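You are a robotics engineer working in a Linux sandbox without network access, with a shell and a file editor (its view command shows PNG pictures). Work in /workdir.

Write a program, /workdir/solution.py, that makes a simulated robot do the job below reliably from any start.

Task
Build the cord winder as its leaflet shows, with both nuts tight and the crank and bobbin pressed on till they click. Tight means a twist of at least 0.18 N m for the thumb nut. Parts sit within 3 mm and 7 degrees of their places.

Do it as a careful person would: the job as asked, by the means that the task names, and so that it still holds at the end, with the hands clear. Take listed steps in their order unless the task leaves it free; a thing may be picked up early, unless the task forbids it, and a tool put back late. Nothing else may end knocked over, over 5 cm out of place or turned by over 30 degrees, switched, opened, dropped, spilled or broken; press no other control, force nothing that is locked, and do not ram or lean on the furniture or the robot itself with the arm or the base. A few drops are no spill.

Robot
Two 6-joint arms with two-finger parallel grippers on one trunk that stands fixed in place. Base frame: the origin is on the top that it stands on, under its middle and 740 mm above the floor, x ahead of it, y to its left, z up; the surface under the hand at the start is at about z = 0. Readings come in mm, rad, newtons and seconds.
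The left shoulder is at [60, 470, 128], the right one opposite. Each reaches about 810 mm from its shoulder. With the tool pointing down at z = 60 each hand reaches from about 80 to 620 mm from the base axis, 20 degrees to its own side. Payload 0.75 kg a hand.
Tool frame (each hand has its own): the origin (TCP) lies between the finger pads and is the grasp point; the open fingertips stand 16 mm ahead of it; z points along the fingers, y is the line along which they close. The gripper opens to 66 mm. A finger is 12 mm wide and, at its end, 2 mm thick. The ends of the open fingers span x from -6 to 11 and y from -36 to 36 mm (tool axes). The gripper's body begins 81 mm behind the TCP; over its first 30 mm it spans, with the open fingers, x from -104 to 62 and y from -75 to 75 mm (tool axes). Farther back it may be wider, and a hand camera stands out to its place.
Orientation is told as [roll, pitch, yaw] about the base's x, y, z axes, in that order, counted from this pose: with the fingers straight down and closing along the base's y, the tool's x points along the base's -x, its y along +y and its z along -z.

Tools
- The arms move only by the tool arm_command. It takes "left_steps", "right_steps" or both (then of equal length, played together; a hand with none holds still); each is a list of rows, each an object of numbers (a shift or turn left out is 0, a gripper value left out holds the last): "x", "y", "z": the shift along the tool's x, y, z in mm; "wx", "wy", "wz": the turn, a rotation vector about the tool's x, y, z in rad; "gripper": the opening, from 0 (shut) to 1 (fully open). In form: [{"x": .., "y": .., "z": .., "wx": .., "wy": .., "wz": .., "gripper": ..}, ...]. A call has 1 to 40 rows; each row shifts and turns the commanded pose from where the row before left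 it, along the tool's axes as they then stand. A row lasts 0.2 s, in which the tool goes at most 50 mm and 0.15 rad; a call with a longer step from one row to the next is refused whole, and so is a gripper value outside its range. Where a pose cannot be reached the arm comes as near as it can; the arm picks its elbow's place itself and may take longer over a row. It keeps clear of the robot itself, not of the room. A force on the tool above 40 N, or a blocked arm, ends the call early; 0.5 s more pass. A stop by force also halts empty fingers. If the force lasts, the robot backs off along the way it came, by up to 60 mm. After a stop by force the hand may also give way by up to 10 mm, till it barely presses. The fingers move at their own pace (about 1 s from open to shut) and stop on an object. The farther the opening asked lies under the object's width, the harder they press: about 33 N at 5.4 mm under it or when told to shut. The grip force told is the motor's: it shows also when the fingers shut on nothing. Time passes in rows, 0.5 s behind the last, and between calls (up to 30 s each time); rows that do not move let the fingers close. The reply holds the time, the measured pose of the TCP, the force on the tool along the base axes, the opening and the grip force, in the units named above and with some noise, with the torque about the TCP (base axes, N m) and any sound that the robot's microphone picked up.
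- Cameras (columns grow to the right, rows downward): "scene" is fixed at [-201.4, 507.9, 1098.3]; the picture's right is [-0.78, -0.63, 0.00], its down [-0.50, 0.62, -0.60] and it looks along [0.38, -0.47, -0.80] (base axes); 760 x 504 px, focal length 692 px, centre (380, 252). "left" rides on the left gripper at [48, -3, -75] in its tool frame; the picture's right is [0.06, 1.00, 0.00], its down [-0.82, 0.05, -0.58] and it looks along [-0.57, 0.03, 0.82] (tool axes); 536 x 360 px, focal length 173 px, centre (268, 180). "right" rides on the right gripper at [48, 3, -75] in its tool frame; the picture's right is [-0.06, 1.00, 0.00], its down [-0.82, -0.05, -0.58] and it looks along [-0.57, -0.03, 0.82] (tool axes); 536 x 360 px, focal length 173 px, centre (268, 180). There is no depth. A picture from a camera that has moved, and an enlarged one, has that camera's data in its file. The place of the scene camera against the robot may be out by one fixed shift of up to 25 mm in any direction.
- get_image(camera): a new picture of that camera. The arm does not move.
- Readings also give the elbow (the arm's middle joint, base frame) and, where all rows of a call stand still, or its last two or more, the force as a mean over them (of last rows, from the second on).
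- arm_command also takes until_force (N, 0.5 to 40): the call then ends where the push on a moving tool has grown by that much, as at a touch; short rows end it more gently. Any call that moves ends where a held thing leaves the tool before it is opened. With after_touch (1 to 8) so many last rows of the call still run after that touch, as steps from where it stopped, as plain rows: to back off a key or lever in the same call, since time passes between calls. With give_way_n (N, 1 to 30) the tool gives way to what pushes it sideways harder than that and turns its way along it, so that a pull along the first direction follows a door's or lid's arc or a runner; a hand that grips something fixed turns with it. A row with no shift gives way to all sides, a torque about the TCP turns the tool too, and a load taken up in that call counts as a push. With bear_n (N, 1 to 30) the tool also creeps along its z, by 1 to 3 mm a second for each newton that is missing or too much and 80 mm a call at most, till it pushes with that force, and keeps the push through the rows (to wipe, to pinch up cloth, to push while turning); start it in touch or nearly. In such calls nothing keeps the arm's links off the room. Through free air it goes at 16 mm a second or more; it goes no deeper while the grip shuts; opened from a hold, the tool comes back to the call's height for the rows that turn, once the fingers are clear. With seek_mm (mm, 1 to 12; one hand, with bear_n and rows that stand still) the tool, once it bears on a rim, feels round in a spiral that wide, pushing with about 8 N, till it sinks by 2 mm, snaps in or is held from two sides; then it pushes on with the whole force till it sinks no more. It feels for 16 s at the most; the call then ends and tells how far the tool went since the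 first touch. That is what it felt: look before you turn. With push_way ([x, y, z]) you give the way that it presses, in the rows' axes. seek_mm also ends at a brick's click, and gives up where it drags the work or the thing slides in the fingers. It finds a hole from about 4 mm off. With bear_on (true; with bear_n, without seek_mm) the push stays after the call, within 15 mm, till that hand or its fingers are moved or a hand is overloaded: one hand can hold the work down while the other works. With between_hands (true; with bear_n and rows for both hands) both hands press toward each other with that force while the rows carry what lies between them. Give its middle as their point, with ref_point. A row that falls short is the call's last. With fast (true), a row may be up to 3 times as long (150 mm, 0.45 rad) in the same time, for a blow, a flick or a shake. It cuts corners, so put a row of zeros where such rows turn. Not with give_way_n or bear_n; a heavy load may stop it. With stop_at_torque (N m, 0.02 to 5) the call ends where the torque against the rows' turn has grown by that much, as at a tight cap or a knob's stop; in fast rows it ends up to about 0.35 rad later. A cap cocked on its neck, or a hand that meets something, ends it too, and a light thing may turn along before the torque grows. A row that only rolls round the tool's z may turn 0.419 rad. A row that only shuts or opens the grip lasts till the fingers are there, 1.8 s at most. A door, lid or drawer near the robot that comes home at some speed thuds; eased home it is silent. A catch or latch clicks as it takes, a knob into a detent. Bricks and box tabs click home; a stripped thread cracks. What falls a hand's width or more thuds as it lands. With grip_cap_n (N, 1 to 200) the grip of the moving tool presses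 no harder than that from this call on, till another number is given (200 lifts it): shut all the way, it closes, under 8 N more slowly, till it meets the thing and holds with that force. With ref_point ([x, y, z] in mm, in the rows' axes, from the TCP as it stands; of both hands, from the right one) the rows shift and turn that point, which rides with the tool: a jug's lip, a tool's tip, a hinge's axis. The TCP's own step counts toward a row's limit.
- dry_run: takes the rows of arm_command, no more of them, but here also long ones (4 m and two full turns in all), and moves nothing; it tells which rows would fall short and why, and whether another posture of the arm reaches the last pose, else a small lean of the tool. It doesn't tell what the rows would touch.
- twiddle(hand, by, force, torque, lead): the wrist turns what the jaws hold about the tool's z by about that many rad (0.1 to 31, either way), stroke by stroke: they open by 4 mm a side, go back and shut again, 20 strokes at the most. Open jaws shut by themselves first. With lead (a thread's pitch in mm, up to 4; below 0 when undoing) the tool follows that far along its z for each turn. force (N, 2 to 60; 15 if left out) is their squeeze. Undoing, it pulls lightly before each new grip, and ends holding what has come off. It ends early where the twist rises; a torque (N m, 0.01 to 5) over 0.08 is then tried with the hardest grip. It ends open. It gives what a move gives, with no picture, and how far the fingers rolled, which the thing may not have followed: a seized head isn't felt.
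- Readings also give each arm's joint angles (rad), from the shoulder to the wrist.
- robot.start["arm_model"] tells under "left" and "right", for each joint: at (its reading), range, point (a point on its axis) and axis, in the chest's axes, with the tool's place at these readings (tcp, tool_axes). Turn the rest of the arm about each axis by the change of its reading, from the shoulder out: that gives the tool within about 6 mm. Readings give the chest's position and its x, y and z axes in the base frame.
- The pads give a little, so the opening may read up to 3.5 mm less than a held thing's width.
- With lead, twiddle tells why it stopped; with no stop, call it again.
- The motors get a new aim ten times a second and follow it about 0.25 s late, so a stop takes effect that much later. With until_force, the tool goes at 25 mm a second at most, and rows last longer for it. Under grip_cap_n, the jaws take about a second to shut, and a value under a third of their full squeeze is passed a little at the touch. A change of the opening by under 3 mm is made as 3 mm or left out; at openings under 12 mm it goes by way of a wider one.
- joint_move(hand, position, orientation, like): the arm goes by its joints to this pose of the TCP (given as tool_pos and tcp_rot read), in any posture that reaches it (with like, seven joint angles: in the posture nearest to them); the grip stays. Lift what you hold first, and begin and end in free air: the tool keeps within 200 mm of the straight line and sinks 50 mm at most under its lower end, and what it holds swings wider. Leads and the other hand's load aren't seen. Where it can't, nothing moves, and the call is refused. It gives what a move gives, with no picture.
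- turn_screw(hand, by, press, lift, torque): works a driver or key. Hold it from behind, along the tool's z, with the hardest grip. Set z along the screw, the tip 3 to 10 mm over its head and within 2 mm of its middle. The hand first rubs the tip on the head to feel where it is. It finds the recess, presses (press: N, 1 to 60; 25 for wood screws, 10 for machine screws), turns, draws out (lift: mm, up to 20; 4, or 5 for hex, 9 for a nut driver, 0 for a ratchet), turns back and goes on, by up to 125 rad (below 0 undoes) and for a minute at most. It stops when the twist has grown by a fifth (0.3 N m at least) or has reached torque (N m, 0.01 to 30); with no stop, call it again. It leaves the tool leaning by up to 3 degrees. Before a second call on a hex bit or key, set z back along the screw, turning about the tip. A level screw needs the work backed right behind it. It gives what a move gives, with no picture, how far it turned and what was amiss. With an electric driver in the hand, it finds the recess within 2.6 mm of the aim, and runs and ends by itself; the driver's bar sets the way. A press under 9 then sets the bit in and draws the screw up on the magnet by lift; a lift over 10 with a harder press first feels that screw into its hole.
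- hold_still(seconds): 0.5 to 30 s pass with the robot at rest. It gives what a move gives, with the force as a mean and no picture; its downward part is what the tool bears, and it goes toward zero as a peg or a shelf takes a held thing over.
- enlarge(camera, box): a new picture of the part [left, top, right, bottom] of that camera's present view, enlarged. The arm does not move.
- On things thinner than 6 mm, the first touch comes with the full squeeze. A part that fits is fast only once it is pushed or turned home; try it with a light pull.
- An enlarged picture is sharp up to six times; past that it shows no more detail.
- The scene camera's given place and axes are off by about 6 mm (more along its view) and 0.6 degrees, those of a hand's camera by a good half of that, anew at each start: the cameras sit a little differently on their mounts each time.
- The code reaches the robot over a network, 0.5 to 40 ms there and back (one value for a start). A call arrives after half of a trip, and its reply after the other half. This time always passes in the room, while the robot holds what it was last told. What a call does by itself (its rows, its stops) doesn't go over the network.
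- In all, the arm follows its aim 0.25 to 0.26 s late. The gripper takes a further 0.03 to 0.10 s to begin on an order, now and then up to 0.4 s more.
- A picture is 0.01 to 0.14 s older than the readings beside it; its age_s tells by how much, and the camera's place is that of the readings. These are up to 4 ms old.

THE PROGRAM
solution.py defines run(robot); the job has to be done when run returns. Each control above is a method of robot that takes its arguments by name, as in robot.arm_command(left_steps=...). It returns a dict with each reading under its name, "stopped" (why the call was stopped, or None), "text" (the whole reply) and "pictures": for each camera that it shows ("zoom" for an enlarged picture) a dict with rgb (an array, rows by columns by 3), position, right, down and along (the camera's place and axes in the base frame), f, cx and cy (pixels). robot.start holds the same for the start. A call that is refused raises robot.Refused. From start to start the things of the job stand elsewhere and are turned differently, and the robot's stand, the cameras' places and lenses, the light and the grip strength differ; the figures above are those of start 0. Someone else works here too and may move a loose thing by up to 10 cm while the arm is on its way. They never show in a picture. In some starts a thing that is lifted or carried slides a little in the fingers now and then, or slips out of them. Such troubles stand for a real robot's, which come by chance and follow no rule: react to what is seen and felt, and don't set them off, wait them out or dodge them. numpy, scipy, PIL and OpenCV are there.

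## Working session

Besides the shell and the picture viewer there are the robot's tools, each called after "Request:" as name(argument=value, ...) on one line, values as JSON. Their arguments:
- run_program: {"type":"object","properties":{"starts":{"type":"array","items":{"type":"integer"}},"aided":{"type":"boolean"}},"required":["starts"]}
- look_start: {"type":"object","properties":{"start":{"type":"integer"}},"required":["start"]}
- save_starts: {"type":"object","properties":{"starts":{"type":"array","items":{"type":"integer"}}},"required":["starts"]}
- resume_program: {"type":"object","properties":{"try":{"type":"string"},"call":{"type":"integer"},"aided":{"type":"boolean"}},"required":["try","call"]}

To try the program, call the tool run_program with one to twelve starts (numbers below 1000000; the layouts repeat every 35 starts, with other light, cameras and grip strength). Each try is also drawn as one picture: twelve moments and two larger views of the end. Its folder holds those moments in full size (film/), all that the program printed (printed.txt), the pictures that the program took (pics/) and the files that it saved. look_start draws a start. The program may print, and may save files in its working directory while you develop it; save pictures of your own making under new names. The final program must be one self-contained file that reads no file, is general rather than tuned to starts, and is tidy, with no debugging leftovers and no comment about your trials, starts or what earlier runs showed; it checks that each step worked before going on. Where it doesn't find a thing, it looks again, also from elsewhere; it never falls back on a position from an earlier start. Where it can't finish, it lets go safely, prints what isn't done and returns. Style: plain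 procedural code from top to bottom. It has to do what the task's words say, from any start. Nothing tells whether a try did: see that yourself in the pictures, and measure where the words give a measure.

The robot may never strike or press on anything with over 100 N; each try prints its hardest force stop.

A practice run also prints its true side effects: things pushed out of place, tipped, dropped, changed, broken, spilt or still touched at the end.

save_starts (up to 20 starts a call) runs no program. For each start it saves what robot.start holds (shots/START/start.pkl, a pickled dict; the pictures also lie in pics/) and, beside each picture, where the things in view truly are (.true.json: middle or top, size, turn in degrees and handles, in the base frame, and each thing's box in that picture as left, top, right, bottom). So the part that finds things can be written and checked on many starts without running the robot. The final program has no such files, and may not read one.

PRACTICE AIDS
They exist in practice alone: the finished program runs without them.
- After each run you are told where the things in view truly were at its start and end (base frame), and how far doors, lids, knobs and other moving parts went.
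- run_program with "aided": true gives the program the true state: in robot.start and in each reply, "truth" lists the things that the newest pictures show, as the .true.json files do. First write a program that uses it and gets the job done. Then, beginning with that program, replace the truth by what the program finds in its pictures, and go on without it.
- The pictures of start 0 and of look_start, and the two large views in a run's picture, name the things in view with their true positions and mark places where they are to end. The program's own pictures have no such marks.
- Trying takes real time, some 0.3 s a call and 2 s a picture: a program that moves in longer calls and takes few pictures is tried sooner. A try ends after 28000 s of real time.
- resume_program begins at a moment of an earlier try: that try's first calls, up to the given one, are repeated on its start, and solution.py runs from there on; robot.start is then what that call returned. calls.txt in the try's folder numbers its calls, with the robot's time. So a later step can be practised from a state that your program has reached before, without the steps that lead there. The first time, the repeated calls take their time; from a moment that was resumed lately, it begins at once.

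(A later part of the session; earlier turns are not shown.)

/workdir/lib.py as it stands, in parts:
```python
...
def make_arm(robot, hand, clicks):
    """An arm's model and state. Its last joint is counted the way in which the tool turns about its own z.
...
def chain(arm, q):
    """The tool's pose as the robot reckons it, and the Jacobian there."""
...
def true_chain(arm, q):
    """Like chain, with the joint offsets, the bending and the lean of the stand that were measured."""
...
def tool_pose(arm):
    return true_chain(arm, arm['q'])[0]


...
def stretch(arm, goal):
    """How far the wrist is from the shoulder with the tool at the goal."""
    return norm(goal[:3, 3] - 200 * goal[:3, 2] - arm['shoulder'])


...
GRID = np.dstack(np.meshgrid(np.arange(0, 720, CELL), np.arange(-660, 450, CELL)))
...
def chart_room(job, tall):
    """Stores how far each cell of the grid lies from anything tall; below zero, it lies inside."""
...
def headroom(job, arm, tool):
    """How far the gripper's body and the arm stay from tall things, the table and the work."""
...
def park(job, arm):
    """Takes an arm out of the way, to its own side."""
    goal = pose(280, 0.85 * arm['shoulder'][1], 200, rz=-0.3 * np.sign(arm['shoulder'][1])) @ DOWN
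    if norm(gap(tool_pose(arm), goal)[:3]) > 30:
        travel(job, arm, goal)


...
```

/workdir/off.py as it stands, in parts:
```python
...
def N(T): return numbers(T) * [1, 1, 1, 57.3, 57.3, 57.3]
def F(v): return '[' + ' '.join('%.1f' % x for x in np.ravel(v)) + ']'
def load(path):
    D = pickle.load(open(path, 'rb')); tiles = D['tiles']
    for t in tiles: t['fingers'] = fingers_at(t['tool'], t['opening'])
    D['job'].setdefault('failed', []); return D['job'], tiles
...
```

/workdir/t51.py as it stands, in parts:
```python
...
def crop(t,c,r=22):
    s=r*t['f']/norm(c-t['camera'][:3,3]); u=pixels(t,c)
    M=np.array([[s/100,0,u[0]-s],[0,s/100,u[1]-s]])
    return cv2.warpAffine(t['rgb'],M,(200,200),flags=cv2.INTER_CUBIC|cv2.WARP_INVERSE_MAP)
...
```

Request:
run_program(starts=[20,21,22,23,24])

```text
start 20: the program ran to its end; ended at 3004 s after 2138 calls; force stops 0; side effects: none; picture: runs/047_start20/film.png
truly, at the start (base frame, mm): winder base middle [272.0, -90.0, 33.0], turned 90.0 degrees; white bush middle [429.0, -234.0, 4.0], turned 42.0 degrees; white bush middle [239.0, -422.0, 4.0], turned 10.0 degrees; white bush middle [353.0, -379.0, 4.0], turned 33.0 degrees; large gear middle [228.0, 181.0, 27.0], turned 26.0 degrees; medium gear middle [95.0, 0.0, 9.0], turned -87.0 degrees; small gear middle [134.0, 226.0, 28.0], turned -158.0 degrees; black pillar middle [230.0, -359.0, 13.0], turned 83.0 degrees; black pillar middle [176.0, -51.0, 13.0], turned -171.0 degrees; gear cover middle [403.0, -22.0, 15.0], turned -78.0 degrees; cord spool middle [46.0, -189.0, 25.0], turned -28.0 degrees; cord guide middle [272.0, -288.0, 28.0], turned 176.0 degrees; thumb nut middle [128.0, -82.0, 7.0], turned 133.0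 degrees; thumb nut middle [421.0, -285.0, 7.0], turned -170.0 degrees; crank middle [364.0, 255.0, 10.0], turned 104.0 degrees; empty bobbin middle [209.0, -274.0, 15.0], turned -163.0 degrees
truly, at the end (base frame, mm): winder base middle [269.0, -89.0, 33.0], turned 90.0 degrees; white bush middle [270.0, -152.0, 24.0], turned -154.0 degrees; large gear middle [269.0, -152.0, 55.0], turned 137.0 degrees; medium gear middle [269.0, -94.0, 37.0], turned -141.0 degrees; small gear middle [269.0, -58.0, 56.0], turned 92.0 degrees; black pillar middle [268.0, -17.0, 33.0], turned 57.0 degrees; black pillar middle [270.0, -207.0, 33.0], turned -76.0 degrees; gear cover middle [269.0, -112.0, 49.0], turned 90.0 degrees; cord spool middle [46.0, -189.0, 25.0], turned -28.0 degrees; cord guide middle [272.0, -288.0, 28.0], turned 176.0 degrees; thumb nut middle [270.0, -207.0, 58.0], turned 56.0 degrees; thumb nut middle [269.0, -17.0, 58.0], turned 141.0 degrees; crank middle [364.0, 255.0, 10.0], turned 104.0 degrees; empty bobbin middle [268.0, -95.0, 67.0], turned -77.0 degrees; pink peg bar middle [286.0, 374.0, 13.0], turned -92.0 degrees; pink peg bar middle [236.0, 378.0, 13.0], turned -87.0 degrees
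bush for the large gear: the bush is not between the fingers
bush for the large gear: in place
bush for the medium gear: in place
bush for the small gear: in place
large gear: in place
medium gear: in place
small gear: in place
first pillar: in place
second pillar: in place
cover: in place
first thumb nut: tight at 0.30 N m
first thumb nut: in place
second thumb nut: tight at 0.32 N m
second thumb nut: in place
bobbin: the bobbin does not click
bobbin: no bobbin is found where a hand can get at it
bobbin: no bobbin is found where a hand can get at it
bobbin: no bobbin is found where a hand can get at it
bobbin: no bobbin is found where a hand can get at it
bobbin: no bobbin is found where a hand can get at it

start 21: the program ran to its end; ended at 1881 s after 1368 calls; force stops 0; side effects: none; picture: runs/047_start21/film.png
truly, at the start (base frame, mm): winder base middle [349.0, -148.0, 33.0], turned -91.0 degrees; white bush middle [439.0, -457.0, 4.0], turned -7.0 degrees; white bush middle [322.0, -438.0, 4.0], turned 149.0 degrees; white bush middle [513.0, -398.0, 4.0], turned -126.0 degrees; large gear middle [217.0, 182.0, 27.0], turned -15.0 degrees; medium gear middle [429.0, 225.0, 9.0], turned 73.0 degrees; small gear middle [419.0, 162.0, 28.0], turned 94.0 degrees; black pillar middle [213.0, -37.0, 13.0], turned 180.0 degrees; black pillar middle [255.0, -49.0, 13.0], turned 168.0 degrees; gear cover middle [461.0, -119.0, 15.0], turned -92.0 degrees; cord spool middle [110.0, -122.0, 25.0], turned -28.0 degrees; cord guide middle [252.0, 54.0, 28.0], turned -88.0 degrees; thumb nut middle [468.0, -310.0, 7.0], turned 162.0 degrees; thumb nut middle [175.0, -152.0, 7.0], turned 37.0 degrees; crank middle [399.0, 51.0, 10.0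], turned -49.0 degrees; empty bobbin middle [382.0, -513.0, 15.0], turned -121.0 degrees
truly, at the end (base frame, mm): winder base middle [339.0, -160.0, 33.0], turned -89.0 degrees; large gear middle [339.0, -97.0, 55.0], turned -89.0 degrees; medium gear middle [339.0, -154.0, 37.0], turned 142.0 degrees; small gear middle [339.0, -190.0, 56.0], turned 128.0 degrees; black pillar middle [340.0, -231.0, 33.0], turned 83.0 degrees; black pillar middle [338.0, -42.0, 33.0], turned 106.0 degrees; gear cover middle [338.0, -136.0, 49.0], turned -89.0 degrees; cord spool middle [374.0, -269.0, 45.0], turned -102.0 degrees; cord guide middle [303.0, -270.0, 48.0], turned 90.0 degrees; thumb nut middle [340.0, -232.0, 58.0], turned -51.0 degrees; thumb nut middle [338.0, -42.0, 58.0], turned 3.0 degrees; crank middle [339.0, -115.0, 88.0], turned -89.0 degrees; empty bobbin middle [339.0, -190.0, 70.0], turned 149.0 degrees; pink peg bar middle [286.0, 328.0, 13.0], turned -87.0 degrees; teal peg bar middle [236.0, 324.0, 13.0], turned -89.0 degrees; pink peg bar middle [336.0, 324.0, 13.0], turned -92.0 degrees
bush for the large gear: in place
bush for the medium gear: in place
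bush for the small gear: in place
large gear: in place
medium gear: in place
small gear: in place
first pillar: in place
second pillar: in place
cover: in place
first thumb nut: tight at 0.29 N m
first thumb nut: in place
second thumb nut: tight at 0.27 N m
second thumb nut: in place
bobbin: in place
crank: the left arm was stopped in row 9 (left hand): the held thing left the tool; the commanded pose is now the measured one
crank: in place
cord guide: in place
cord spool: in place
The cord winder is built.

start 22: the program ran to its end; ended at 3019 s after 2500 calls; force stops 0; side effects: none; picture: runs/047_start22/film.png
truly, at the start (base frame, mm): winder base middle [268.0, -70.0, 33.0], turned -90.0 degrees; white bush middle [444.0, -284.0, 4.0], turned -85.0 degrees; white bush middle [183.0, -300.0, 4.0], turned -76.0 degrees; white bush middle [115.0, -52.0, 4.0], turned 148.0 degrees; large gear middle [123.0, 64.0, 27.0], turned -170.0 degrees; medium gear middle [101.0, -112.0, 9.0], turned 112.0 degrees; small gear middle [290.0, 198.0, 28.0], turned 91.0 degrees; black pillar middle [323.0, -250.0, 13.0], turned -27.0 degrees; black pillar middle [363.0, -242.0, 13.0], turned 18.0 degrees; gear cover middle [401.0, -73.0, 15.0], turned -86.0 degrees; cord spool middle [106.0, -186.0, 25.0], turned 28.0 degrees; cord guide middle [220.0, 226.0, 28.0], turned -157.0 degrees; thumb nut middle [314.0, -312.0, 7.0], turned 16.0 degrees; thumb nut middle [192.0, -385.0, 7.0], turned 146.0 degrees; crank middle [373.0, 125.0, 10.0], turned 107.0 degrees; empty bobbin middle [399.0, -426.0, 15.0], turned 28.0 degrees
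truly, at the end (base frame, mm): winder base middle [268.0, -71.0, 33.0], turned -90.0 degrees; white bush middle [268.0, -7.0, 24.0], turned 124.0 degrees; white bush middle [268.0, -65.0, 24.0], turned 44.0 degrees; white bush middle [268.0, -102.0, 24.0], turned -50.0 degrees; large gear middle [123.0, 64.0, 27.0], turned -170.0 degrees; medium gear middle [101.0, -112.0, 9.0], turned 112.0 degrees; small gear middle [290.0, 198.0, 28.0], turned 91.0 degrees; black pillar middle [323.0, -250.0, 13.0], turned -27.0 degrees; black pillar middle [363.0, -242.0, 13.0], turned 18.0 degrees; gear cover middle [401.0, -73.0, 15.0], turned -86.0 degrees; cord spool middle [106.0, -186.0, 25.0], turned 28.0 degrees; cord guide middle [220.0, 226.0, 28.0], turned -157.0 degrees; thumb nut middle [314.0, -312.0, 7.0], turned 16.0 degrees; thumb nut middle [192.0, -385.0, 7.0], turned 146.0 degrees; crank middle [373.0, 125.0, 10.0], turned 107.0 degrees; empty bobbin middle [399.0, -426.0, 15.0], turned 28.0 degrees
bush for the large gear: the left arm was stopped in row 26 (left hand): the arm was blocked; the commanded pose is now the measured one
bush for the large gear: the left hand does not make out the base
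bush for the large gear: the left hand does not make out the base
bush for the large gear: the left hand does not make out the base
bush for the large gear: in place
bush for the medium gear: in place
bush for the small gear: in place
large gear: the large gear is not where it was seen
large gear: the large gear is not where it was seen
large gear: the large gear is not where it was seen
large gear: the large gear is not where it was seen
large gear: the large gear is not where it was seen

start 23: the program ran to its end; ended at 2498 s after 1686 calls; force stops 0; side effects: none; picture: runs/047_start23/film.png
truly, at the start (base frame, mm): winder base middle [266.0, -94.0, 33.0], turned -92.0 degrees; white bush middle [138.0, 58.0, 4.0], turned -159.0 degrees; white bush middle [106.0, -176.0, 4.0], turned -83.0 degrees; large gear middle [220.0, 141.0, 27.0], turned -106.0 degrees; medium gear middle [90.0, -56.0, 9.0], turned -75.0 degrees; small gear middle [298.0, 287.0, 28.0], turned 85.0 degrees; black pillar middle [162.0, -197.0, 13.0], turned 4.0 degrees; black pillar middle [336.0, -282.0, 13.0], turned 123.0 degrees; gear cover middle [411.0, -75.0, 15.0], turned -90.0 degrees; cord spool middle [414.0, -235.0, 25.0], turned 38.0 degrees; cord guide middle [363.0, -180.0, 28.0], turned 175.0 degrees; thumb nut middle [196.0, -343.0, 7.0], turned 109.0 degrees; thumb nut middle [563.0, -257.0, 7.0], turned -89.0 degrees; crank middle [325.0, 145.0, 10.0], turned 49.0 degrees; empty bobbin middle [336.0, -342.0, 15.0], turned 5.0 degrees; cover rest middle [411.0, -78.0, 6.0], turned -90.0 degrees
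truly, at the end (base frame, mm): winder base middle [262.0, -93.0, 33.0], turned -93.0 degrees; large gear middle [265.0, -30.0, 55.0], turned -154.0 degrees; medium gear middle [262.0, -88.0, 37.0], turned 10.0 degrees; small gear middle [260.0, -124.0, 56.0], turned -56.0 degrees; black pillar middle [258.0, -165.0, 33.0], turned -69.0 degrees; black pillar middle [268.0, 24.0, 33.0], turned 164.0 degrees; gear cover middle [263.0, -70.0, 49.0], turned -93.0 degrees; cord spool middle [290.0, -204.0, 45.0], turned 7.0 degrees; cord guide middle [217.0, -201.0, 48.0], turned -93.0 degrees; thumb nut middle [258.0, -165.0, 58.0], turned -14.0 degrees; thumb nut middle [268.0, 25.0, 58.0], turned -159.0 degrees; crank middle [264.0, -49.0, 88.0], turned -93.0 degrees; empty bobbin middle [260.0, -124.0, 70.0], turned -70.0 degrees; pink peg bar middle [286.0, 374.0, 13.0], turned -92.0 degrees; pink peg bar middle [236.0, 378.0, 13.0], turned -87.0 degrees; yellow peg bar middle [336.0, 378.0, 13.0], turned 91.0 degrees
bush for the large gear: in place
bush for the medium gear: in place
bush for the small gear: in place
large gear: in place
medium gear: in place
small gear: in place
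first pillar: in place
second pillar: in place
cover: in place
first thumb nut: the right arm was stopped in row 6 (right hand): the held thing left the tool; the commanded pose is now the measured one
first thumb nut: the left arm was stopped in row 33 (left hand): the held thing left the tool; the commanded pose is now the measured one
first thumb nut: tight at 0.34 N m
first thumb nut: in place
second thumb nut: tight at 0.30 N m
second thumb nut: in place
bobbin: in place
crank: in place
cord guide: in place
cord spool: in place
The cord winder is built.

start 24: the program ran to its end; ended at 1839 s after 1383 calls; force stops 0; side effects: none; picture: runs/047_start24/film.png
truly, at the start (base frame, mm): winder base middle [258.0, -158.0, 33.0], turned -93.0 degrees; white bush middle [359.0, -261.0, 4.0], turned -81.0 degrees; white bush middle [143.0, -343.0, 4.0], turned -176.0 degrees; white bush middle [296.0, -491.0, 4.0], turned 88.0 degrees; large gear middle [25.0, -125.0, 27.0], turned -172.0 degrees; medium gear middle [379.0, 102.0, 9.0], turned -155.0 degrees; small gear middle [501.0, 66.0, 28.0], turned 178.0 degrees; black pillar middle [106.0, -198.0, 13.0], turned 126.0 degrees; black pillar middle [251.0, -462.0, 13.0], turned 83.0 degrees; gear cover middle [415.0, -163.0, 15.0], turned -90.0 degrees; cord spool middle [276.0, -383.0, 25.0], turned -105.0 degrees; cord guide middle [300.0, 185.0, 28.0], turned 111.0 degrees; thumb nut middle [404.0, -310.0, 7.0], turned -24.0 degrees; thumb nut middle [452.0, -457.0, 7.0], turned 119.0 degrees; crank middle [414.0, -7.0, 10.0], turned -88.0 degrees; empty bobbin middle [385.0, -462.0, 15.0], turned -142.0 degrees
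truly, at the end (base frame, mm): winder base middle [255.0, -160.0, 33.0], turned -93.0 degrees; white bush middle [258.0, -97.0, 24.0], turned -99.0 degrees; large gear middle [258.0, -96.0, 55.0], turned 86.0 degrees; medium gear middle [255.0, -154.0, 37.0], turned -145.0 degrees; small gear middle [253.0, -191.0, 56.0], turned -94.0 degrees; black pillar middle [251.0, -231.0, 33.0], turned 52.0 degrees; gear cover middle [256.0, -136.0, 49.0], turned -93.0 degrees; cord spool middle [283.0, -271.0, 45.0], turned 163.0 degrees; cord guide middle [211.0, -267.0, 48.0], turned 88.0 degrees; thumb nut middle [251.0, -231.0, 58.0], turned 42.0 degrees; thumb nut middle [261.0, -42.0, 58.0], turned -32.0 degrees; crank middle [257.0, -115.0, 88.0], turned -93.0 degrees; empty bobbin middle [253.0, -191.0, 70.0], turned 121.0 degrees; loom board middle [279.0, 500.0, 15.0], turned -90.0 degrees; pink peg bar middle [286.0, 274.0, 13.0], turned -92.0 degrees; pink peg bar middle [236.0, 278.0, 13.0], turned -87.0 degrees
bush for the large gear: in place
bush for the medium gear: in place
bush for the small gear: in place
large gear: in place
medium gear: in place
small gear: in place
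first pillar: in place
second pillar: in place
cover: in place
first thumb nut: tight at 0.29 N m
first thumb nut: in place
second thumb nut: tight at 0.28 N m
second thumb nut: in place
bobbin: in place
crank: in place
cord guide: the cord guide does not sit in its place
cord guide: in place
cord spool: in place
The cord winder is built.
```

```bash
cd /workdir; sed -n '/DONE second thumb/,$p' runs/047_start20/log.txt | cut -c1-190 | grep -v checkpoint | head -64
```

```text
1045/1357 DONE second thumb nut cpu 240
1045/1357 choose bobbin [208.9 -275.2 16.2] score 1.66 right lean -0 direct 1s
1049/1369  find ('[-0.2 -0.7 -0.4]', 'sup 0.68 score 1.63')
1054/1378   poise miss 0.55 calls 1
1056/1379   dip left -1.0 calls 2 force [-3.0 -3.6 0.3] off [0.3 -0.4 
1057/1381   shut to 36.2 force 32.3
1061/1386   load sup 0.76 d [0.2 -0.2 -0.1 -0.2 0.0 -0.3] held [1.4 -0.2 35.6] open 36.2
1067/1394   base True 0.83/0.00 0.11/0.19 0.28/0.04 0.42/0.00 0.83/0.00 0.16/0.10 0.23/0.12 0.27/0.11 0.82/0.14 0.83/0.18 0.83/0.14 0.83/0.15 0.83/0.09 0.83/0.00 0.83/0.12 0.83/0.14 0.81/0.1
1069/1396   load sup 0.77 d [-0.0 -0.0 -0.0 -0.0 0.1 -0.1] held [1.4 -0.2 35.6] open 36.2
1071/1397   pin sup 0.00 d [-0.0 -0.0 -0.0 0.0 0.0 0.0]
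1075/1402   load sup 0.77 d [-0.0 -0.0 0.1 0.0 0.0 -0.1] held [1.5 -0.2 35.5] open 36.2
1078/1410   poise miss 0.31 calls 3
1082/1414   dip left 0.5 calls 4 force [0.3 0.2 2.5] off [0.2 0.3
1084/1415   load sup 0.77 d [0.0 0.0 -0.0 0.0 -0.0 -0.1] held [1.4 -0.2 35.5] open 36.2
1084/1415   entered bobbin right off [0.2 0.3] tilt 0.5
1087/1420   lowered to -0.0 calls 3 force [-1.1 -4.0 -1.8]
1092/1427   poise miss 0.32 calls 1
1098/1433   dip left 0.8 calls 6 force [0.2 0.2 10.3] off [-0.3 -1.3
1107/1443   pressed False moved [0.2 -0.6 -0.2] [-2.6 -6.8 22.7]100.3 [-0.1 -2.1 28.4]100.3 [-2.1 -4.7 29.7]100.2 [2.0 2.1 37.8]100.2 [-2.3 -3.8 8.7]100.6
1114/1447   base True 0.77/0.20 0.26/0.22 0.30/0.21 0.42/0.23 0.77/0.20 0.26/0.19 0.30/0.14 0.25/0.19 0.65/0.22 0.72/0.16 0.76/0.24 0.75/0.18 0.75/0.14 0.77/0.20 0.76/0.31 0.75/0.25 0.84/0.5
1116/1453   poise miss 0.25 calls 1
1118/1454   dip left 0.5 calls 2 force [-3.8 -5.7 -0.3] off [0.2 0.8 
1134/1472   pressed False moved [-0.9 -1.0 -13.4] [-1.6 -3.2 8.7]67.6 [-0.8 -1.9 12.5]67.6 [-1.9 -3.4 15.9]67.4 [3.2 5.2 22.4]67.4 [0.7 1.4 -5.1]87.1
1141/1476   base True 0.84/0.72 d [-0.3 0.1 0.0]
1143/1481   poise miss 0.40 calls 1
1144/1482   dip left 0.1 calls 1 force [-4.1 -6.3 -0.6] off [0.7 1.1 
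1160/1499   pressed False moved [-1.6 -1.7 -12.5] [0.7 1.5 8.1]67.9 [-0.3 -0.6 12.5]67.6 [1.8 4.0 15.5]67.6 [3.1 6.8 20.0]67.5 [0.7 0.8 -3.9]87.6
1167/1503   base True 0.84/0.74 d [0.2 0.0 -0.1]
1167/1503 !! press_on the bobbin does not click
1181/1517   seek [268.4 -90.8 90.0]
1187/1524   base True 0.85/0.74 d [0.1 -0.1 0.1]
1189/1525  on_pin None sup 0.24 d [-0.2 0.0 2.6 1.1 -0.8 -2.5]
1238/1573 stock 55s crank[365.5 253.1]1.69* guide[271.5 -289.0]1.56 spool[45.4 -189.6]1.43
1288/1652 stock 64s crank[366.9 252.6]1.68* guide[271.4 -289.2]1.57 spool[228.8 343.7]1.03*
1326/1726 stock 34s spool[44.2 -189.8]1.71 crank[366.6 252.9]1.67* guide[271.3 -289.3]1.51
1326/1726 !! choose no bobbin is found where a hand can get at it
1341/1776   seek [268.8 -90.6 89.9]
1347/1783   base True 0.85/0.74 d [-0.1 0.6 0.2]
1349/1784  on_pin None sup 0.23 d [0.1 0.2 1.7 0.3 1.0 0.1]
1398/1831 stock 47s spool[44.7 -190.2]1.70 crank[365.7 253.1]1.62* guide[271.5 -289.5]1.54
1448/1914 stock 54s crank[365.6 253.1]1.68* guide[271.2 -289.5]1.52 spool[44.8 -189.7]1.42
1498/1993 stock 61s crank[366.7 252.8]1.71* guide[271.5 -289.4]1.54 spool[228.4 343.9]1.02*
1498/1993 !! choose no bobbin is found where a hand can get at it
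1513/2043   seek [268.3 -91.3 90.1]
1519/2050   base True 0.85/0.73 d [0.7 0.2 0.0]
1521/2051  on_pin None sup 0.22 d [-0.4 0.0 2.0 1.2 0.1 -0.4]
1564/2092 stock 27s spool[44.5 -189.9]1.70 crank[366.5 253.0]1.61* guide[271.5 -289.2]1.53
1614/2169 stock 40s crank[365.9 253.2]1.61* guide[271.6 -289.4]1.53 spool[267.6 13.8]1.02*
1664/2253 stock 38s crank[365.5 252.8]1.70* guide[270.9 -289.3]1.56 spool[44.9 -189.7]1.44
1664/2253 !! choose no bobbin is found where a hand can get at it
1679/2303   seek [268.5 -90.7 90.1]
1685/2309   base True 0.85/0.74 d [0.0 -0.1 0.1]
1687/2310  on_pin None sup 0.23 d [-0.3 0.1 2.1 0.6 0.2 3.1]
1736/2355 stock 29s crank[367.1 252.6]1.68* guide[271.6 -289.9]1.56 spool[228.8 343.5]1.01*
1780/2429 stock 26s spool[44.5 -190.0]1.71 crank[366.3 253.1]1.61* guide[271.5 -289.3]1.51
1830/2507 stock 25s crank[365.6 253.1]1.61* guide[271.0 -289.4]1.55 spool[273.7 29.6]1.00
1830/2507 !! choose no bobbin is found where a hand can get at it
1845/2552   seek [268.7 -91.3 90.1]
1851/2558   base True 0.85/0.73 d [0.6 0.1 0.1]
1853/2559  on_pin None sup 0.23 d [-0.1 -0.1 2.6 0.2 0.9 0.6]
1902/2607 stock 51s crank[365.6 252.7]1.69* guide[271.5 -288.9]1.55 spool[44.6 -190.0]1.46
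1952/2686 stock 42s crank[367.0 252.6]1.70* guide[271.6 -289.6]1.55 spool[242.2 35.5]1.03*
1996/2764 stock 36s spool[44.6 -190.1]1.70 crank[366.6 253.0]1.63* guide[271.6 -289.2]1.54
1996/2764 !! choose no bobbin is found where a hand can get at it
```

```bash
cd /workdir && grep -v checkpoint runs/047_start22/log.txt | cut -c1-330 | head -22; echo ...; sed -n '/DONE bush for the small/,$p' runs/047_start22/log.txt | grep -v checkpoint | cut -c1-200 | head -24
```

```text
1/6    >> arm_command stopped in row 26 (left hand): the arm was blocked; the commanded pose is now the measured one | left [538.5, 283.8, 243.2] [0.003, 0.012, -0.29] open 66.0
1/6 !! drive the left arm was stopped in row 26 (left hand): the arm was blocked; the commanded pose is now the measured one
2/7    >> arm_command left hand out of reach, approached as far as the arm can: row 1 (row 1: joint 3, 5 at its end (1 is at the shoulder); short by 5.0 mm and 0.035 rad)
38/41    >> arm_command left hand out of reach, approached as far as the arm can: row 1 (row 1: joint 3, 5 at its end (1 is at the shoulder); short by 8.0 mm and 0.052 rad)
48/44    >> arm_command left hand out of reach, approached as far as the arm can: row 1 (row 1: joint 3, 5 at its end (1 is at the shoulder); short by 19.0 mm and 0.105 rad)
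54/46    >> arm_command left hand out of reach, approached as far as the arm can: row 1 (row 1: joint 3, 5 at its end (1 is at the shoulder); short by 19.0 mm and 0.105 rad)
60/49    >> arm_command left hand out of reach, approached as far as the arm can: row 1 (row 1: joint 3, 5 at its end (1 is at the shoulder); short by 19.0 mm and 0.105 rad)
66/52    >> arm_command left hand out of reach, approached as far as the arm can: row 1 (row 1: joint 3, 5 at its end (1 is at the shoulder); short by 23.0 mm and 0.122 rad)
72/55    >> arm_command left hand out of reach, approached as far as the arm can: row 1 (row 1: joint 3, 5 at its end (1 is at the shoulder); short by 16.0 mm and 0.087 rad)
78/57    >> arm_command left hand out of reach, approached as far as the arm can: row 1 (row 1: joint 3, 5 at its end (1 is at the shoulder); short by 22.0 mm and 0.07 rad)
84/60    >> arm_command left hand out of reach, approached as far as the arm can: row 1 (row 1: joint 3, 5 at its end (1 is at the shoulder); short by 15.0 mm and 0.07 rad)
90/62    >> arm_command left hand out of reach, approached as far as the arm can: row 1 (row 1: joint 3, 5 at its end (1 is at the shoulder); short by 23.0 mm and 0.07 rad)
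96/65    >> arm_command left hand out of reach, approached as far as the arm can: row 1 (row 1: joint 3, 5 at its end (1 is at the shoulder); short by 22.0 mm and 0.07 rad)
102/67    >> arm_command left hand out of reach, approached as far as the arm can: row 1 (row 1: joint 3, 5 at its end (1 is at the shoulder); short by 15.0 mm and 0.07 rad)
108/70    >> arm_command left hand out of reach, approached as far as the arm can: row 1 (row 1: joint 3, 5 at its end (1 is at the shoulder); short by 25.0 mm and 0.122 rad)
114/72    >> arm_command left hand out of reach, approached as far as the arm can: row 1 (row 1: joint 3, 5 at its end (1 is at the shoulder); short by 15.0 mm and 0.087 rad)
119/74 !! calibrate the left hand does not make out the base
120/75    >> arm_command left hand out of reach, approached as far as the arm can: row 1 (row 1: joint 3, 5 at its end (1 is at the shoulder); short by 19.0 mm and 0.087 rad)
152/108    >> arm_command left hand out of reach, approached as far as the arm can: row 1 (row 1: joint 3, 5 at its end (1 is at the shoulder); short by 20.0 mm and 0.07 rad)
158/110    >> arm_command left hand out of reach, approached as far as the arm can: row 1 (row 1: joint 3, 5 at its end (1 is at the shoulder); short by 18.0 mm and 0.087 rad)
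164/112    >> arm_command left hand out of reach, approached as far as the arm can: row 1 (row 1: joint 3, 5 at its end (1 is at the shoulder); short by 19.0 mm and 0.087 rad)
170/115    >> arm_command left hand out of reach, approached as far as the arm can: row 1 (row 1: joint 3, 5 at its end (1 is at the shoulder); short by 18.0 mm and 0.087 rad)
...
709/681 DONE bush for the small gear cpu 265
709/681 choose large gear [116.0 63.6 24.7] score 1.67 left lean -0 direct 1s
711/688    >> arm_command left hand out of reach, approached as far as the arm can: row 1 (row 1: joint 3, 5 at its end (1 is at the shoulder); short by 20.0 mm and 0.087 rad)
718/690  find None
719/691    >> arm_command left hand out of reach, approached as far as the arm can: row 1 (row 1: joint 3, 5 at its end (1 is at the shoulder); short by 15.0 mm and 0.07 rad)
751/725    >> arm_command left hand out of reach, approached as far as the arm can: row 1 (row 1: joint 3, 5 at its end (1 is at the shoulder); short by 19.0 mm and 0.087 rad)
757/727    >> arm_command left hand out of reach, approached as far as the arm can: row 1 (row 1: joint 3, 5 at its end (1 is at the shoulder); short by 19.0 mm and 0.07 rad)
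763/729    >> arm_command left hand out of reach, approached as far as the arm can: row 1 (row 1: joint 3, 5 at its end (1 is at the shoulder); short by 14.0 mm and 0.087 rad)
768/730 stock 24s cover[394.8 -75.5]1.64 bobbin[390.4 -428.8]1.58 nut[305.8 -315.0]1.57 spool[98.6 -187.1]1.52 nut[183.5 -385.6]1.50 crank[366.7 125.1]1.50* pillar[356.5 -245.1]1.44 guide[213.2 225.7]
768/730 choose large gear [115.1 64.6 24.7] score 1.49 left lean -0 direct 26s
769/755    >> arm_command left hand out of reach, approached as far as the arm can: row 1 (row 1: joint 3, 5 at its end (1 is at the shoulder); short by 14.0 mm and 0.087 rad)
776/757  find None
777/758    >> arm_command left hand out of reach, approached as far as the arm can: row 1 (row 1: joint 3, 5 at its end (1 is at the shoulder); short by 15.0 mm and 0.07 rad)
809/788    >> arm_command left hand out of reach, approached as far as the arm can: row 1 (row 1: joint 3, 5 at its end (1 is at the shoulder); short by 19.0 mm and 0.087 rad)
815/790    >> arm_command left hand out of reach, approached as far as the arm can: row 1 (row 1: joint 3, 5 at its end (1 is at the shoulder); short by 15.0 mm and 0.07 rad)
820/791 stock 38s bobbin[390.6 -429.8]1.66 nut[307.0 -314.0]1.66 crank[369.0 124.6]1.61* guide[214.9 225.9]1.61 nut[183.4 -386.5]1.60 cover[394.9 -75.9]1.58 small[286.0 199.4]1.57 medium[94.0 -111.0]1
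820/791 choose large gear [116.7 62.9 25.1] score 1.62 left lean 11 direct 40s
821/822    >> arm_command left hand out of reach, approached as far as the arm can: row 1 (row 1: joint 3, 5 at its end (1 is at the shoulder); short by 20.0 mm and 0.035 rad)
828/824  find None
829/825    >> arm_command left hand out of reach, approached as far as the arm can: row 1 (row 1: joint 3, 5 at its end (1 is at the shoulder); short by 22.0 mm and 0.087 rad)
861/856    >> arm_command left hand out of reach, approached as far as the arm can: row 1 (row 1: joint 3, 5 at its end (1 is at the shoulder); short by 20.0 mm and 0.087 rad)
866/857 stock 34s spool[98.7 -186.7]1.66 bobbin[391.6 -429.6]1.64 crank[367.2 123.5]1.61* nut[306.5 -314.3]1.58 cover[395.3 -75.5]1.56 nut[183.6 -386.3]1.50 guide[214.2 224.8]1.46 pillar[316.1 -252.4]
866/857 choose large gear [112.4 65.3 26.4] score 1.49 left lean 11 direct 37s
867/888    >> arm_command left hand out of reach, approached as far as the arm can: row 1 (row 1: joint 3, 5 at its end (1 is at the shoulder); short by 14.0 mm and 0.087 rad)
```

View /workdir/runs/047_start22/film.png

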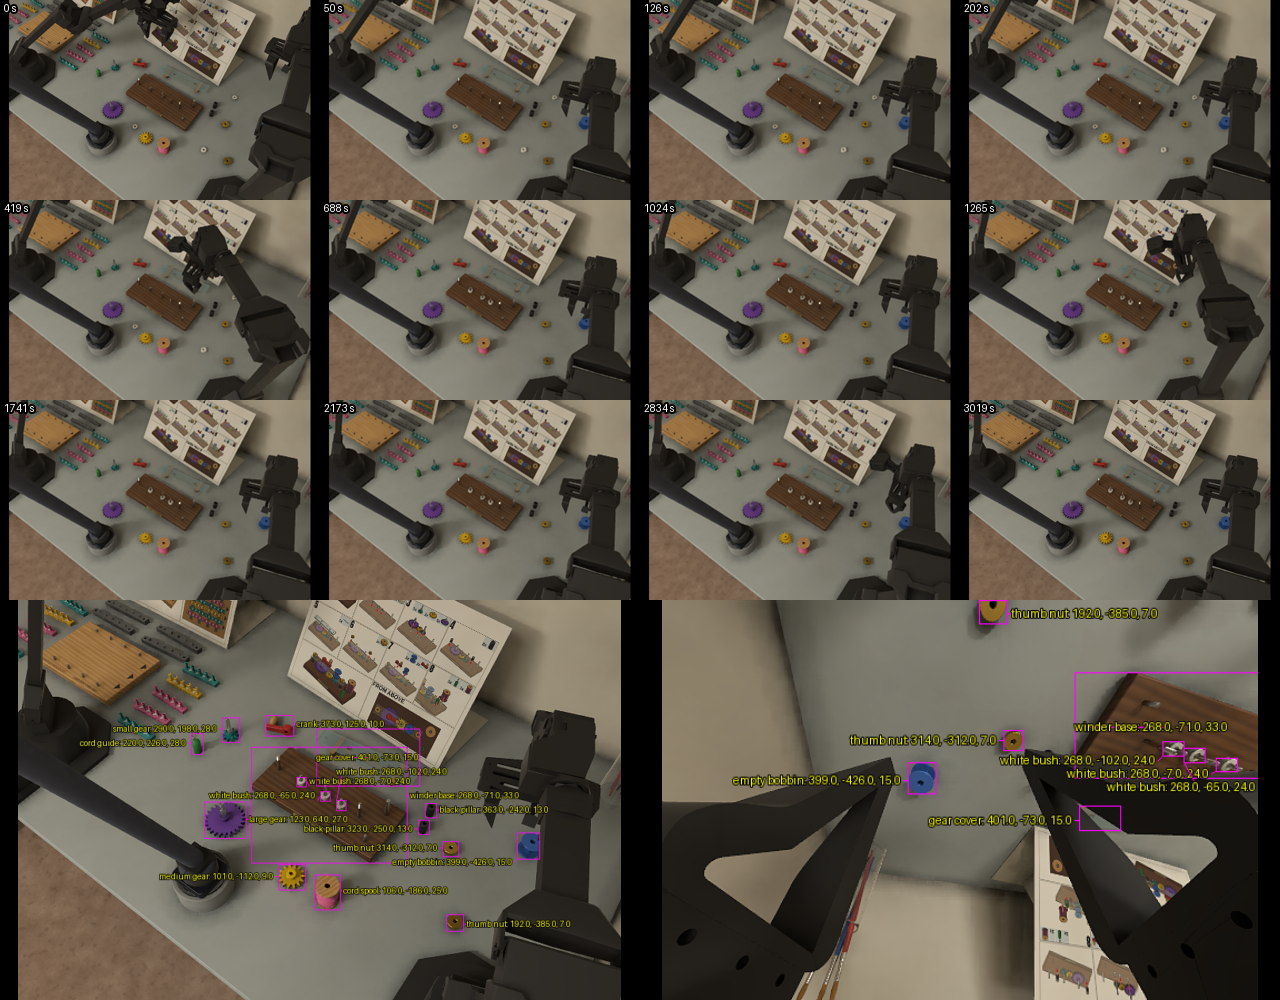

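Request:
save_starts(starts=[22])

```text
shots/22: start.pkl, pics/000_scene.true.json, pics/000_right.true.json, pics/000_left.true.json
```

```bash
cd /workdir && python3 - <<'E'
from off import *
import glob
for p in sorted(glob.glob('shots/*/start.pkl'),key=lambda p:int(p.split('/')[1])):
    s=pickle.load(open(p,'rb'))
    print(p.split('/')[1],F(s['left_tool_pos']),np.round(s['left_joint angles'],2),F(s['right_tool_pos']))
s=pickle.load(open('shots/22/start.pkl','rb')); print(np.round(s['arm_model']['left']['range'],2).tolist(), s['left_tcp_rot'])
for p in sorted(glob.glob('runs/047_start22/ck_*.pkl'))[:4]:
    a=pickle.load(open(p,'rb'))['job']['arms']['left']; print(p,a['q'],a['aim'],F(N(chain(a,a['q'])[0])))
E
ls runs/047_start22/film | head -20
```

```text
0 [287.9 8.6 214.6] [1.11 0.66 0.   0.62 0.   1.88 1.1 ] [321.1 -430.4 241.6]
1 [396.4 469.6 276.4] [ 0.   -0.06  0.    1.48 -0.    1.74 -0.  ] [257.6 -378.2 281.6]
2 [288.5 8.3 214.6] [1.11 0.66 0.   0.61 0.   1.88 1.1 ] [350.0 -276.4 262.9]
3 [397.0 470.7 279.6] [-0.   -0.05  0.    1.46 -0.    1.75 -0.  ] [348.8 -396.5 284.9]
4 [395.9 469.4 203.7] [ 0.   -0.07  0.    1.73 -0.    1.49  0.  ] [320.6 -306.5 344.7]
5 [288.4 9.8 213.8] [1.11 0.65 0.   0.64 0.   1.87 1.1 ] [383.7 -285.0 248.5]
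6 [347.7 59.6 213.7] [0.96 0.57 0.   0.78 0.   1.81 0.96] [291.3 -199.7 277.0]
7 [395.9 470.8 203.8] [-0.   -0.07  0.    1.73  0.    1.49 -0.  ] [342.3 -335.2 309.6]
8 [396.5 469.5 251.3] [ 0.   -0.07  0.    1.57 -0.    1.65 -0.  ] [352.3 -370.2 256.8]
9 [395.3 469.2 203.0] [ 0.   -0.07  0.    1.73 -0.    1.49 -0.  ] [316.9 -394.4 311.7]
10 [395.5 470.5 203.5] [-0.   -0.07  0.    1.73  0.    1.49 -0.  ] [286.1 -304.2 318.8]
11 [395.2 470.7 203.2] [-0.   -0.07  0.    1.73  0.    1.49 -0.  ] [300.5 -291.0 325.0]
12 [395.4 469.4 203.4] [ 0.   -0.07  0.    1.73 -0.    1.49 -0.  ] [288.6 -389.3 311.1]
13 [288.6 -1.2 214.0] [1.12 0.74 0.   0.47 0.   1.95 1.11] [335.5 -419.3 338.7]
14 [288.5 -4.1 217.7] [1.12 0.76 0.   0.43 0.   1.96 1.12] [275.2 -315.5 337.5]
15 [395.7 469.5 203.5] [ 0.   -0.07  0.    1.73 -0.    1.49  0.  ] [265.1 -324.0 341.9]
16 [396.9 469.4 286.6] [ 0.   -0.05  0.    1.43 -0.    1.77  0.  ] [355.4 -453.6 292.3]
17 [344.2 76.0 214.3] [0.95 0.49 0.   0.92 0.   1.75 0.94] [310.2 -280.8 276.1]
18 [395.0 469.0 203.1] [ 0.   -0.07  0.    1.73 -0.    1.49  0.  ] [285.4 -403.7 345.4]
19 [397.2 470.8 286.9] [-0.   -0.05  0.    1.43  0.    1.77 -0.  ] [303.9 -413.9 293.1]
22 [351.2 25.1 213.4] [0.99 0.88 0.   0.2  0.   2.07 0.98] [356.4 -409.0 287.7]
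[[-3.05, 3.05], [-1.82, 1.22], [0.0, 0.0], [0.03, 3.11], [-3.05, 3.05], [-1.83, 2.2], [-3.05, 3.05]] [0.012, 0.007, -0.005]
runs/047_start22/ck_1295.pkl [ 0.66  0.49  0.06  0.04  2.19 -0.06] [ 0.66  0.47  0.05  0.04  2.19 -0.07] [394.6 201.5 436.3 48.9 150.8 -13.6]
runs/047_start22/ck_1630.pkl [ 0.69  0.44  0.08  0.04  2.18 -0.05] [ 0.69  0.43  0.07  0.04  2.18 -0.05] [376.9 197.7 451.7 52.0 147.7 -14.5]
runs/047_start22/ck_1947.pkl [ 0.72  0.42  0.03  0.04  2.2  -0.07] [ 0.72  0.41  0.02  0.04  2.2  -0.07] [356.9 199.1 470.7 52.0 144.9 -16.7]
runs/047_start22/ck_2282.pkl [ 0.76  0.39  0.05  0.03  2.19 -0.05] [ 0.76  0.37  0.02  0.03  2.21 -0.05] [344.2 194.9 478.3 54.7 142.9 -16.9]
00_0s.png
01_50s.png
02_126s.png
03_202s.png
04_419s.png
05_688s.png
06_1024s.png
07_1265s.png
08_1741s.png
09_2173s.png
10_2834s.png
11_3019s.png
```

```bash
cd /workdir && cat > t57.py <<'E'
from off import *
import lib, sys
class R: pass
def first(n):
    r=R(); r.start=pickle.load(open('shots/%s/start.pkl'%n,'rb'))
    job=dict(arms={h:make_arm(r,h,[]) for h in ('left','right')},top=66.0,built=[],surveys=0)
    chart_room(job,np.zeros(GRID.shape[:2],bool)); arm=job['arms']['left']
    def fol(arm,path,*a):
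        P=np.array([true_chain(arm,q)[0][:3,3] for q in path]); print(n,'len',len(path),'max x %.0f'%P[:,0].max(),'min elbow %.2f'%path[:,2].min(),'max wrist %.2f'%path[:,4].max(), 'room %.0f'%min(headroom(job,arm,true_chain(arm,q)[0]) for q in path))
        if len(sys.argv)==2: print(np.c_[P,path][::4].round(2))
    lib.follow=fol
    old=lib.route
    def rt(arm,stops,bend):
        p=old(arm,stops,bend)
        if len(sys.argv)==2: print('route',len(stops),bend,None if p is None else '%.0f'%min(headroom(job,arm,true_chain(arm,q)[0]) for q in p))
        return p
    lib.route=rt
    print('stretch %.0f'%stretch(arm,tool_pose(arm)),end=' ')
    park(job,arm); lib.route=old
for n in sys.argv[1:]: first(n)
E
python3 t57.py 22; python3 t57.py 0 6 13 14 17; grep -h "out of reach" runs/04[1-7]*/log.txt -l 2>/dev/null; grep -c "out of reach" runs/0[34]*/log.txt | grep -v ":0"
```

```text
stretch 606 route 3 0 23
22 len 18 max x 351 min elbow 0.24 max wrist 2.05 room 23
[[351.2   25.1  213.4    0.99   0.86   0.24  -0.     2.05  -0.99]
 [348.46  39.5  212.88   0.98   0.47   0.96  -0.     1.55  -0.96]
 [326.55 154.67 208.76   0.88   0.11   1.5   -0.01   1.42  -0.77]
 [304.65 269.84 204.64   0.69  -0.18   1.85  -0.01   1.42  -0.49]
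 [282.74 385.02 200.52   0.36  -0.4    2.06  -0.     1.47  -0.07]]
stretch 592 0 len 18 max x 288 min elbow 0.62 max wrist 1.88 room 19
stretch 580 6 len 14 max x 348 min elbow 0.78 max wrist 1.81 room 26
stretch 600 13 len 19 max x 289 min elbow 0.47 max wrist 1.95 room 18
stretch 602 14 len 19 max x 288 min elbow 0.43 max wrist 1.96 room 17
stretch 567 17 len 13 max x 344 min elbow 0.92 max wrist 1.75 room 26
runs/047_start22/log.txt
runs/030_start1/log.txt:201
runs/030_start4/log.txt:183
runs/036_start17/log.txt:8
runs/036_start19/log.txt:2
runs/038_start3/log.txt:11
runs/047_start22/log.txt:217
```

View /workdir/runs/047_start22/film/00_0s.png

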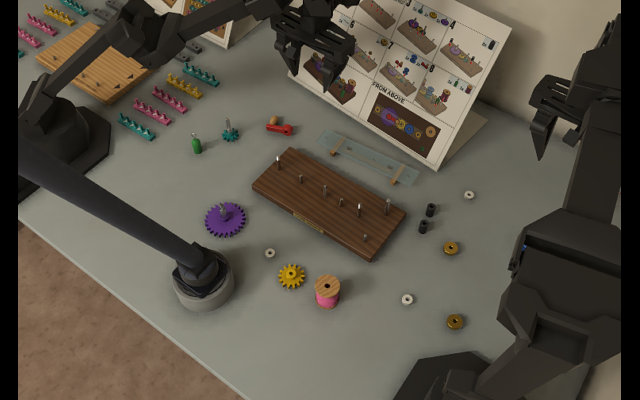

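```bash
cd /workdir && grep -E "^(1067|1114)/" runs/047_start20/log.txt | cut -c1-300; grep -h "out of reach" runs/036_start17/log.txt runs/036_start19/log.txt runs/038_start3/log.txt | cut -c1-170 | awk 'NR%4==1'; python3 - <<'E'
from PIL import Image
a=Image.open('runs/047_start20/v1067_board.jpg'); b=Image.open('runs/047_start20/v1071_pin.jpg')
W=Image.new('RGB',(536*3,720))
for i in range(4): W.paste(a.crop((536*i,0,536*i+536,360)),(536*[0,1,2,0][i],360*(i==3)))
W.paste(b,(536,360)); W.save('pics/a.jpg',quality=85)
E
```

```text
1067/1394   base True 0.83/0.00 0.11/0.19 0.28/0.04 0.42/0.00 0.83/0.00 0.16/0.10 0.23/0.12 0.27/0.11 0.82/0.14 0.83/0.18 0.83/0.14 0.83/0.15 0.83/0.09 0.83/0.00 0.83/0.12 0.83/0.14 0.81/0.15 0.75/0.01 0.74/0.00 d [-31.9 -0.0 0.0]
1114/1447   base True 0.77/0.20 0.26/0.22 0.30/0.21 0.42/0.23 0.77/0.20 0.26/0.19 0.30/0.14 0.25/0.19 0.65/0.22 0.72/0.16 0.76/0.24 0.75/0.18 0.75/0.14 0.77/0.20 0.76/0.31 0.75/0.25 0.84/0.59 0.84/0.59 0.84/0.59 d [31.9 -0.3 -0.0]
456/679    >> arm_command right hand out of reach, approached as far as the arm can: row 8 (row 8: the arm would meet the robot's body; short by 9.0 mm and 0.017 rad)
463/686    >> arm_command right hand out of reach, approached as far as the arm can: row 1 (row 1: the arm would meet the robot's body; short by 10.0 mm and 0.035 rad)
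2118/2832    >> arm_command right hand out of reach, approached as far as the arm can: row 3 (row 3: joint 6 at its end (1 is at the shoulder); short by 1.0 mm and 0.157 
803/1249    >> arm_command left hand out of reach, approached as far as the arm can: row 1 (row 1: the arm would meet the robot's body; short by 31.0 mm and 0.017 rad)
807/1252    >> arm_command left hand out of reach, approached as far as the arm can: row 1 (row 1: the arm would meet the robot's body; short by 30.0 mm and 0.017 rad)
889/1380    >> arm_command right hand out of reach, approached as far as the arm can: row 1 (row 1: the arm would meet the robot's body; short by 5.0 mm and 0.017 rad)
```

View /workdir/pics/a.jpg

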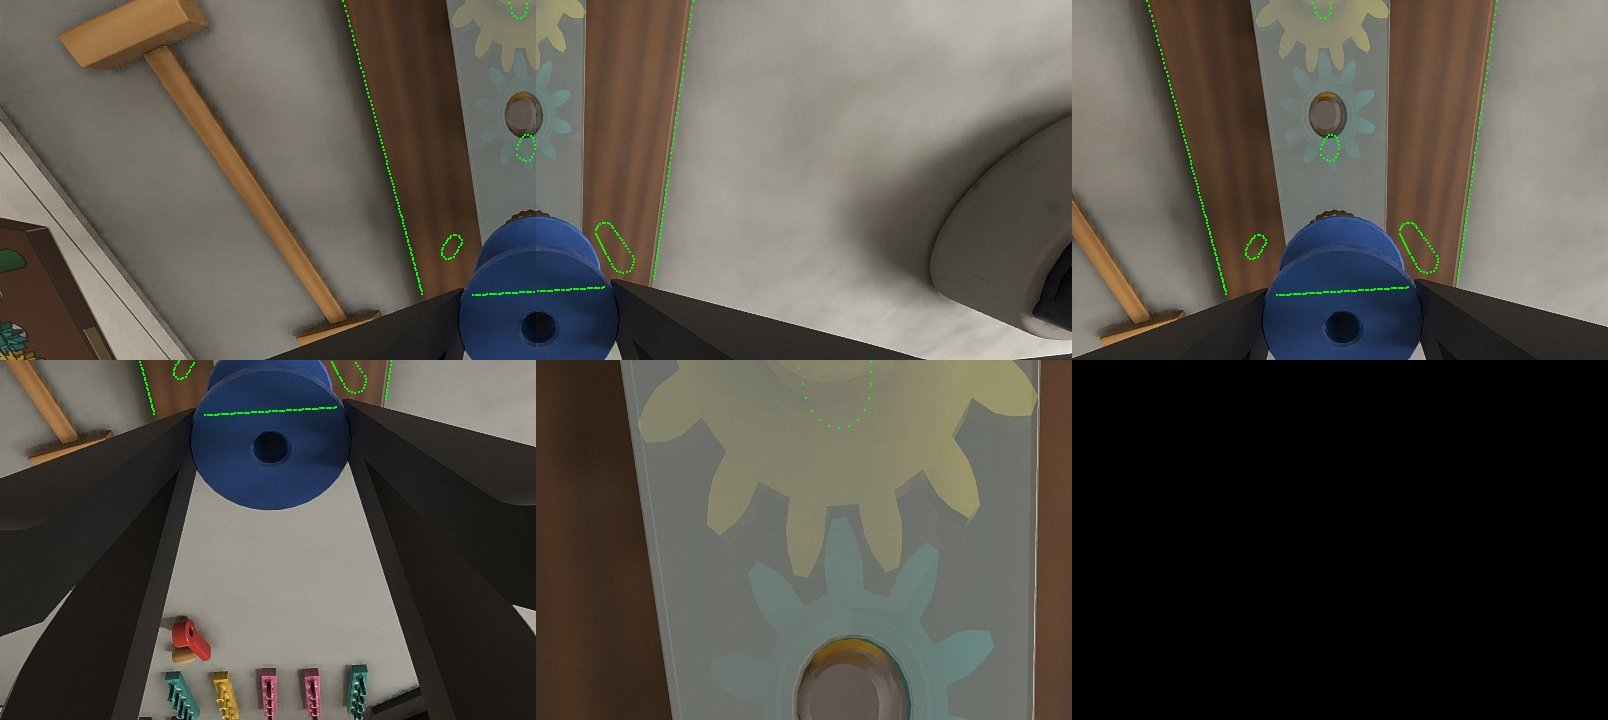

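```bash
cd /workdir && python3 - <<'E'
import glob,re,collections,numpy as np
D=collections.defaultdict(list); B=[]
for p in glob.glob('runs/03[3-6]*/log.txt')+glob.glob('runs/04[1-7]*/log.txt'):
    name=None
    for l in open(p):
        m=re.search(r'choose (.*?) \[',l)
        if m: name=m.group(1)
        m=re.search(r'pin sup ([\d.]+)',l)
        if m: D[name].append((float(m.group(1)),p[5:-8]))
        m=re.search(r'base True (.*) d \[(.*)\]',l)
        if m:
            d=[float(x) for x in m.group(2).split()]
            if np.hypot(*d[:2])>5: B.append((p[5:-8],l.split()[0],d,m.group(1).split()[0],max(m.group(1).split(),key=lambda s:float(s[:4])+float(s[5:])/2)))
for k,v in D.items():
    v.sort(); print(k,len(v),[x[0] for x in v[:7]],v[0][1])
for b in B: print(b)
E
ls runs/047_start20/stock_*
```

```text
bush for the large gear 48 [0.42, 0.44, 0.45, 0.45, 0.45, 0.47, 0.47] 034_start13
bush for the medium gear 49 [0.45, 0.49, 0.49, 0.49, 0.5, 0.51, 0.52] 044_start16
bush for the small gear 50 [0.0, 0.44, 0.46, 0.46, 0.47, 0.47, 0.47] 042_start37
large gear 52 [0.0, 0.0, 0.0, 0.48, 0.48, 0.48, 0.49] 033_start5
medium gear 47 [0.44, 0.45, 0.45, 0.46, 0.46, 0.48, 0.48] 047_start23
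small gear 49 [0.45, 0.46, 0.46, 0.47, 0.47, 0.48, 0.48] 034_start9
first pillar 48 [0.41, 0.43, 0.43, 0.43, 0.44, 0.45, 0.45] 042_start36
second pillar 41 [0.42, 0.45, 0.46, 0.46, 0.48, 0.48, 0.49] 047_start24
cover 88 [0.26, 0.27, 0.28, 0.29, 0.3, 0.34, 0.34] 044_start7
first thumb nut 32 [0.37, 0.42, 0.43, 0.43, 0.43, 0.44, 0.45] 035_start10
second thumb nut 26 [0.43, 0.43, 0.46, 0.47, 0.5, 0.5, 0.5] 035_start14
bobbin 30 [0.0, 0.04, 0.08, 0.11, 0.44, 0.45, 0.46] 047_start20
crank 29 [0.0, 0.0, 0.0, 0.0, 0.0, 0.0, 0.08] 033_start7
cord guide 21 [0.5, 0.51, 0.53, 0.53, 0.54, 0.55, 0.55] 033_start6
cord spool 20 [0.0, 0.0, 0.49, 0.49, 0.5, 0.5, 0.5] 034_start13
('035_start12', '1179/1551', [15.5, -0.7, -0.4], '0.83/0.00', '0.83/0.22')
('035_start12', '1201/1576', [-14.1, 0.1, -0.0], '0.83/0.00', '0.83/0.40')
('035_start14', '1027/1310', [-15.4, -0.4, -0.5], '0.83/0.00', '0.83/0.18')
('035_start14', '1047/1330', [14.0, 0.5, -0.0], '0.84/0.00', '0.84/0.60')
('036_start19', '2393/3262', [-16.6, 0.1, -0.0], '0.84/0.00', '0.84/0.18')
('036_start19', '2414/3287', [15.6, 0.2, -0.0], '0.84/0.00', '0.84/0.51')
('044_start1', '1902/2793', [-8.6, 0.0, -0.9], '0.74/0.60', '0.74/0.60')
('044_start2', '1172/1682', [-13.4, -1.3, -1.6], '0.63/0.31', '0.72/0.57')
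('047_start20', '1067/1394', [-31.9, -0.0, 0.0], '0.83/0.00', '0.83/0.18')
('047_start20', '1114/1447', [31.9, -0.3, -0.0], '0.77/0.20', '0.84/0.59')
('044_start7', '1482/2020', [-0.4, -5.9, 1.8], '0.34/0.52', '0.83/0.63')
('044_start7', '1633/2224', [-7.1, 0.5, -0.7], '0.78/0.61', '0.78/0.62')
('043_start7', '775/1062', [5.0, 2.8, 0.0], '0.84/0.66', '0.84/0.66')
('043_start1', '936/1331', [0.9, -6.8, 2.8], '0.34/0.48', '0.83/0.55')
('047_start21', '1216/1662', [11.7, -6.0, 2.0], '0.22/0.35', '0.84/0.47')
runs/047_start20/stock_1238.pkl
runs/047_start20/stock_137.pkl
runs/047_start20/stock_217.pkl
```

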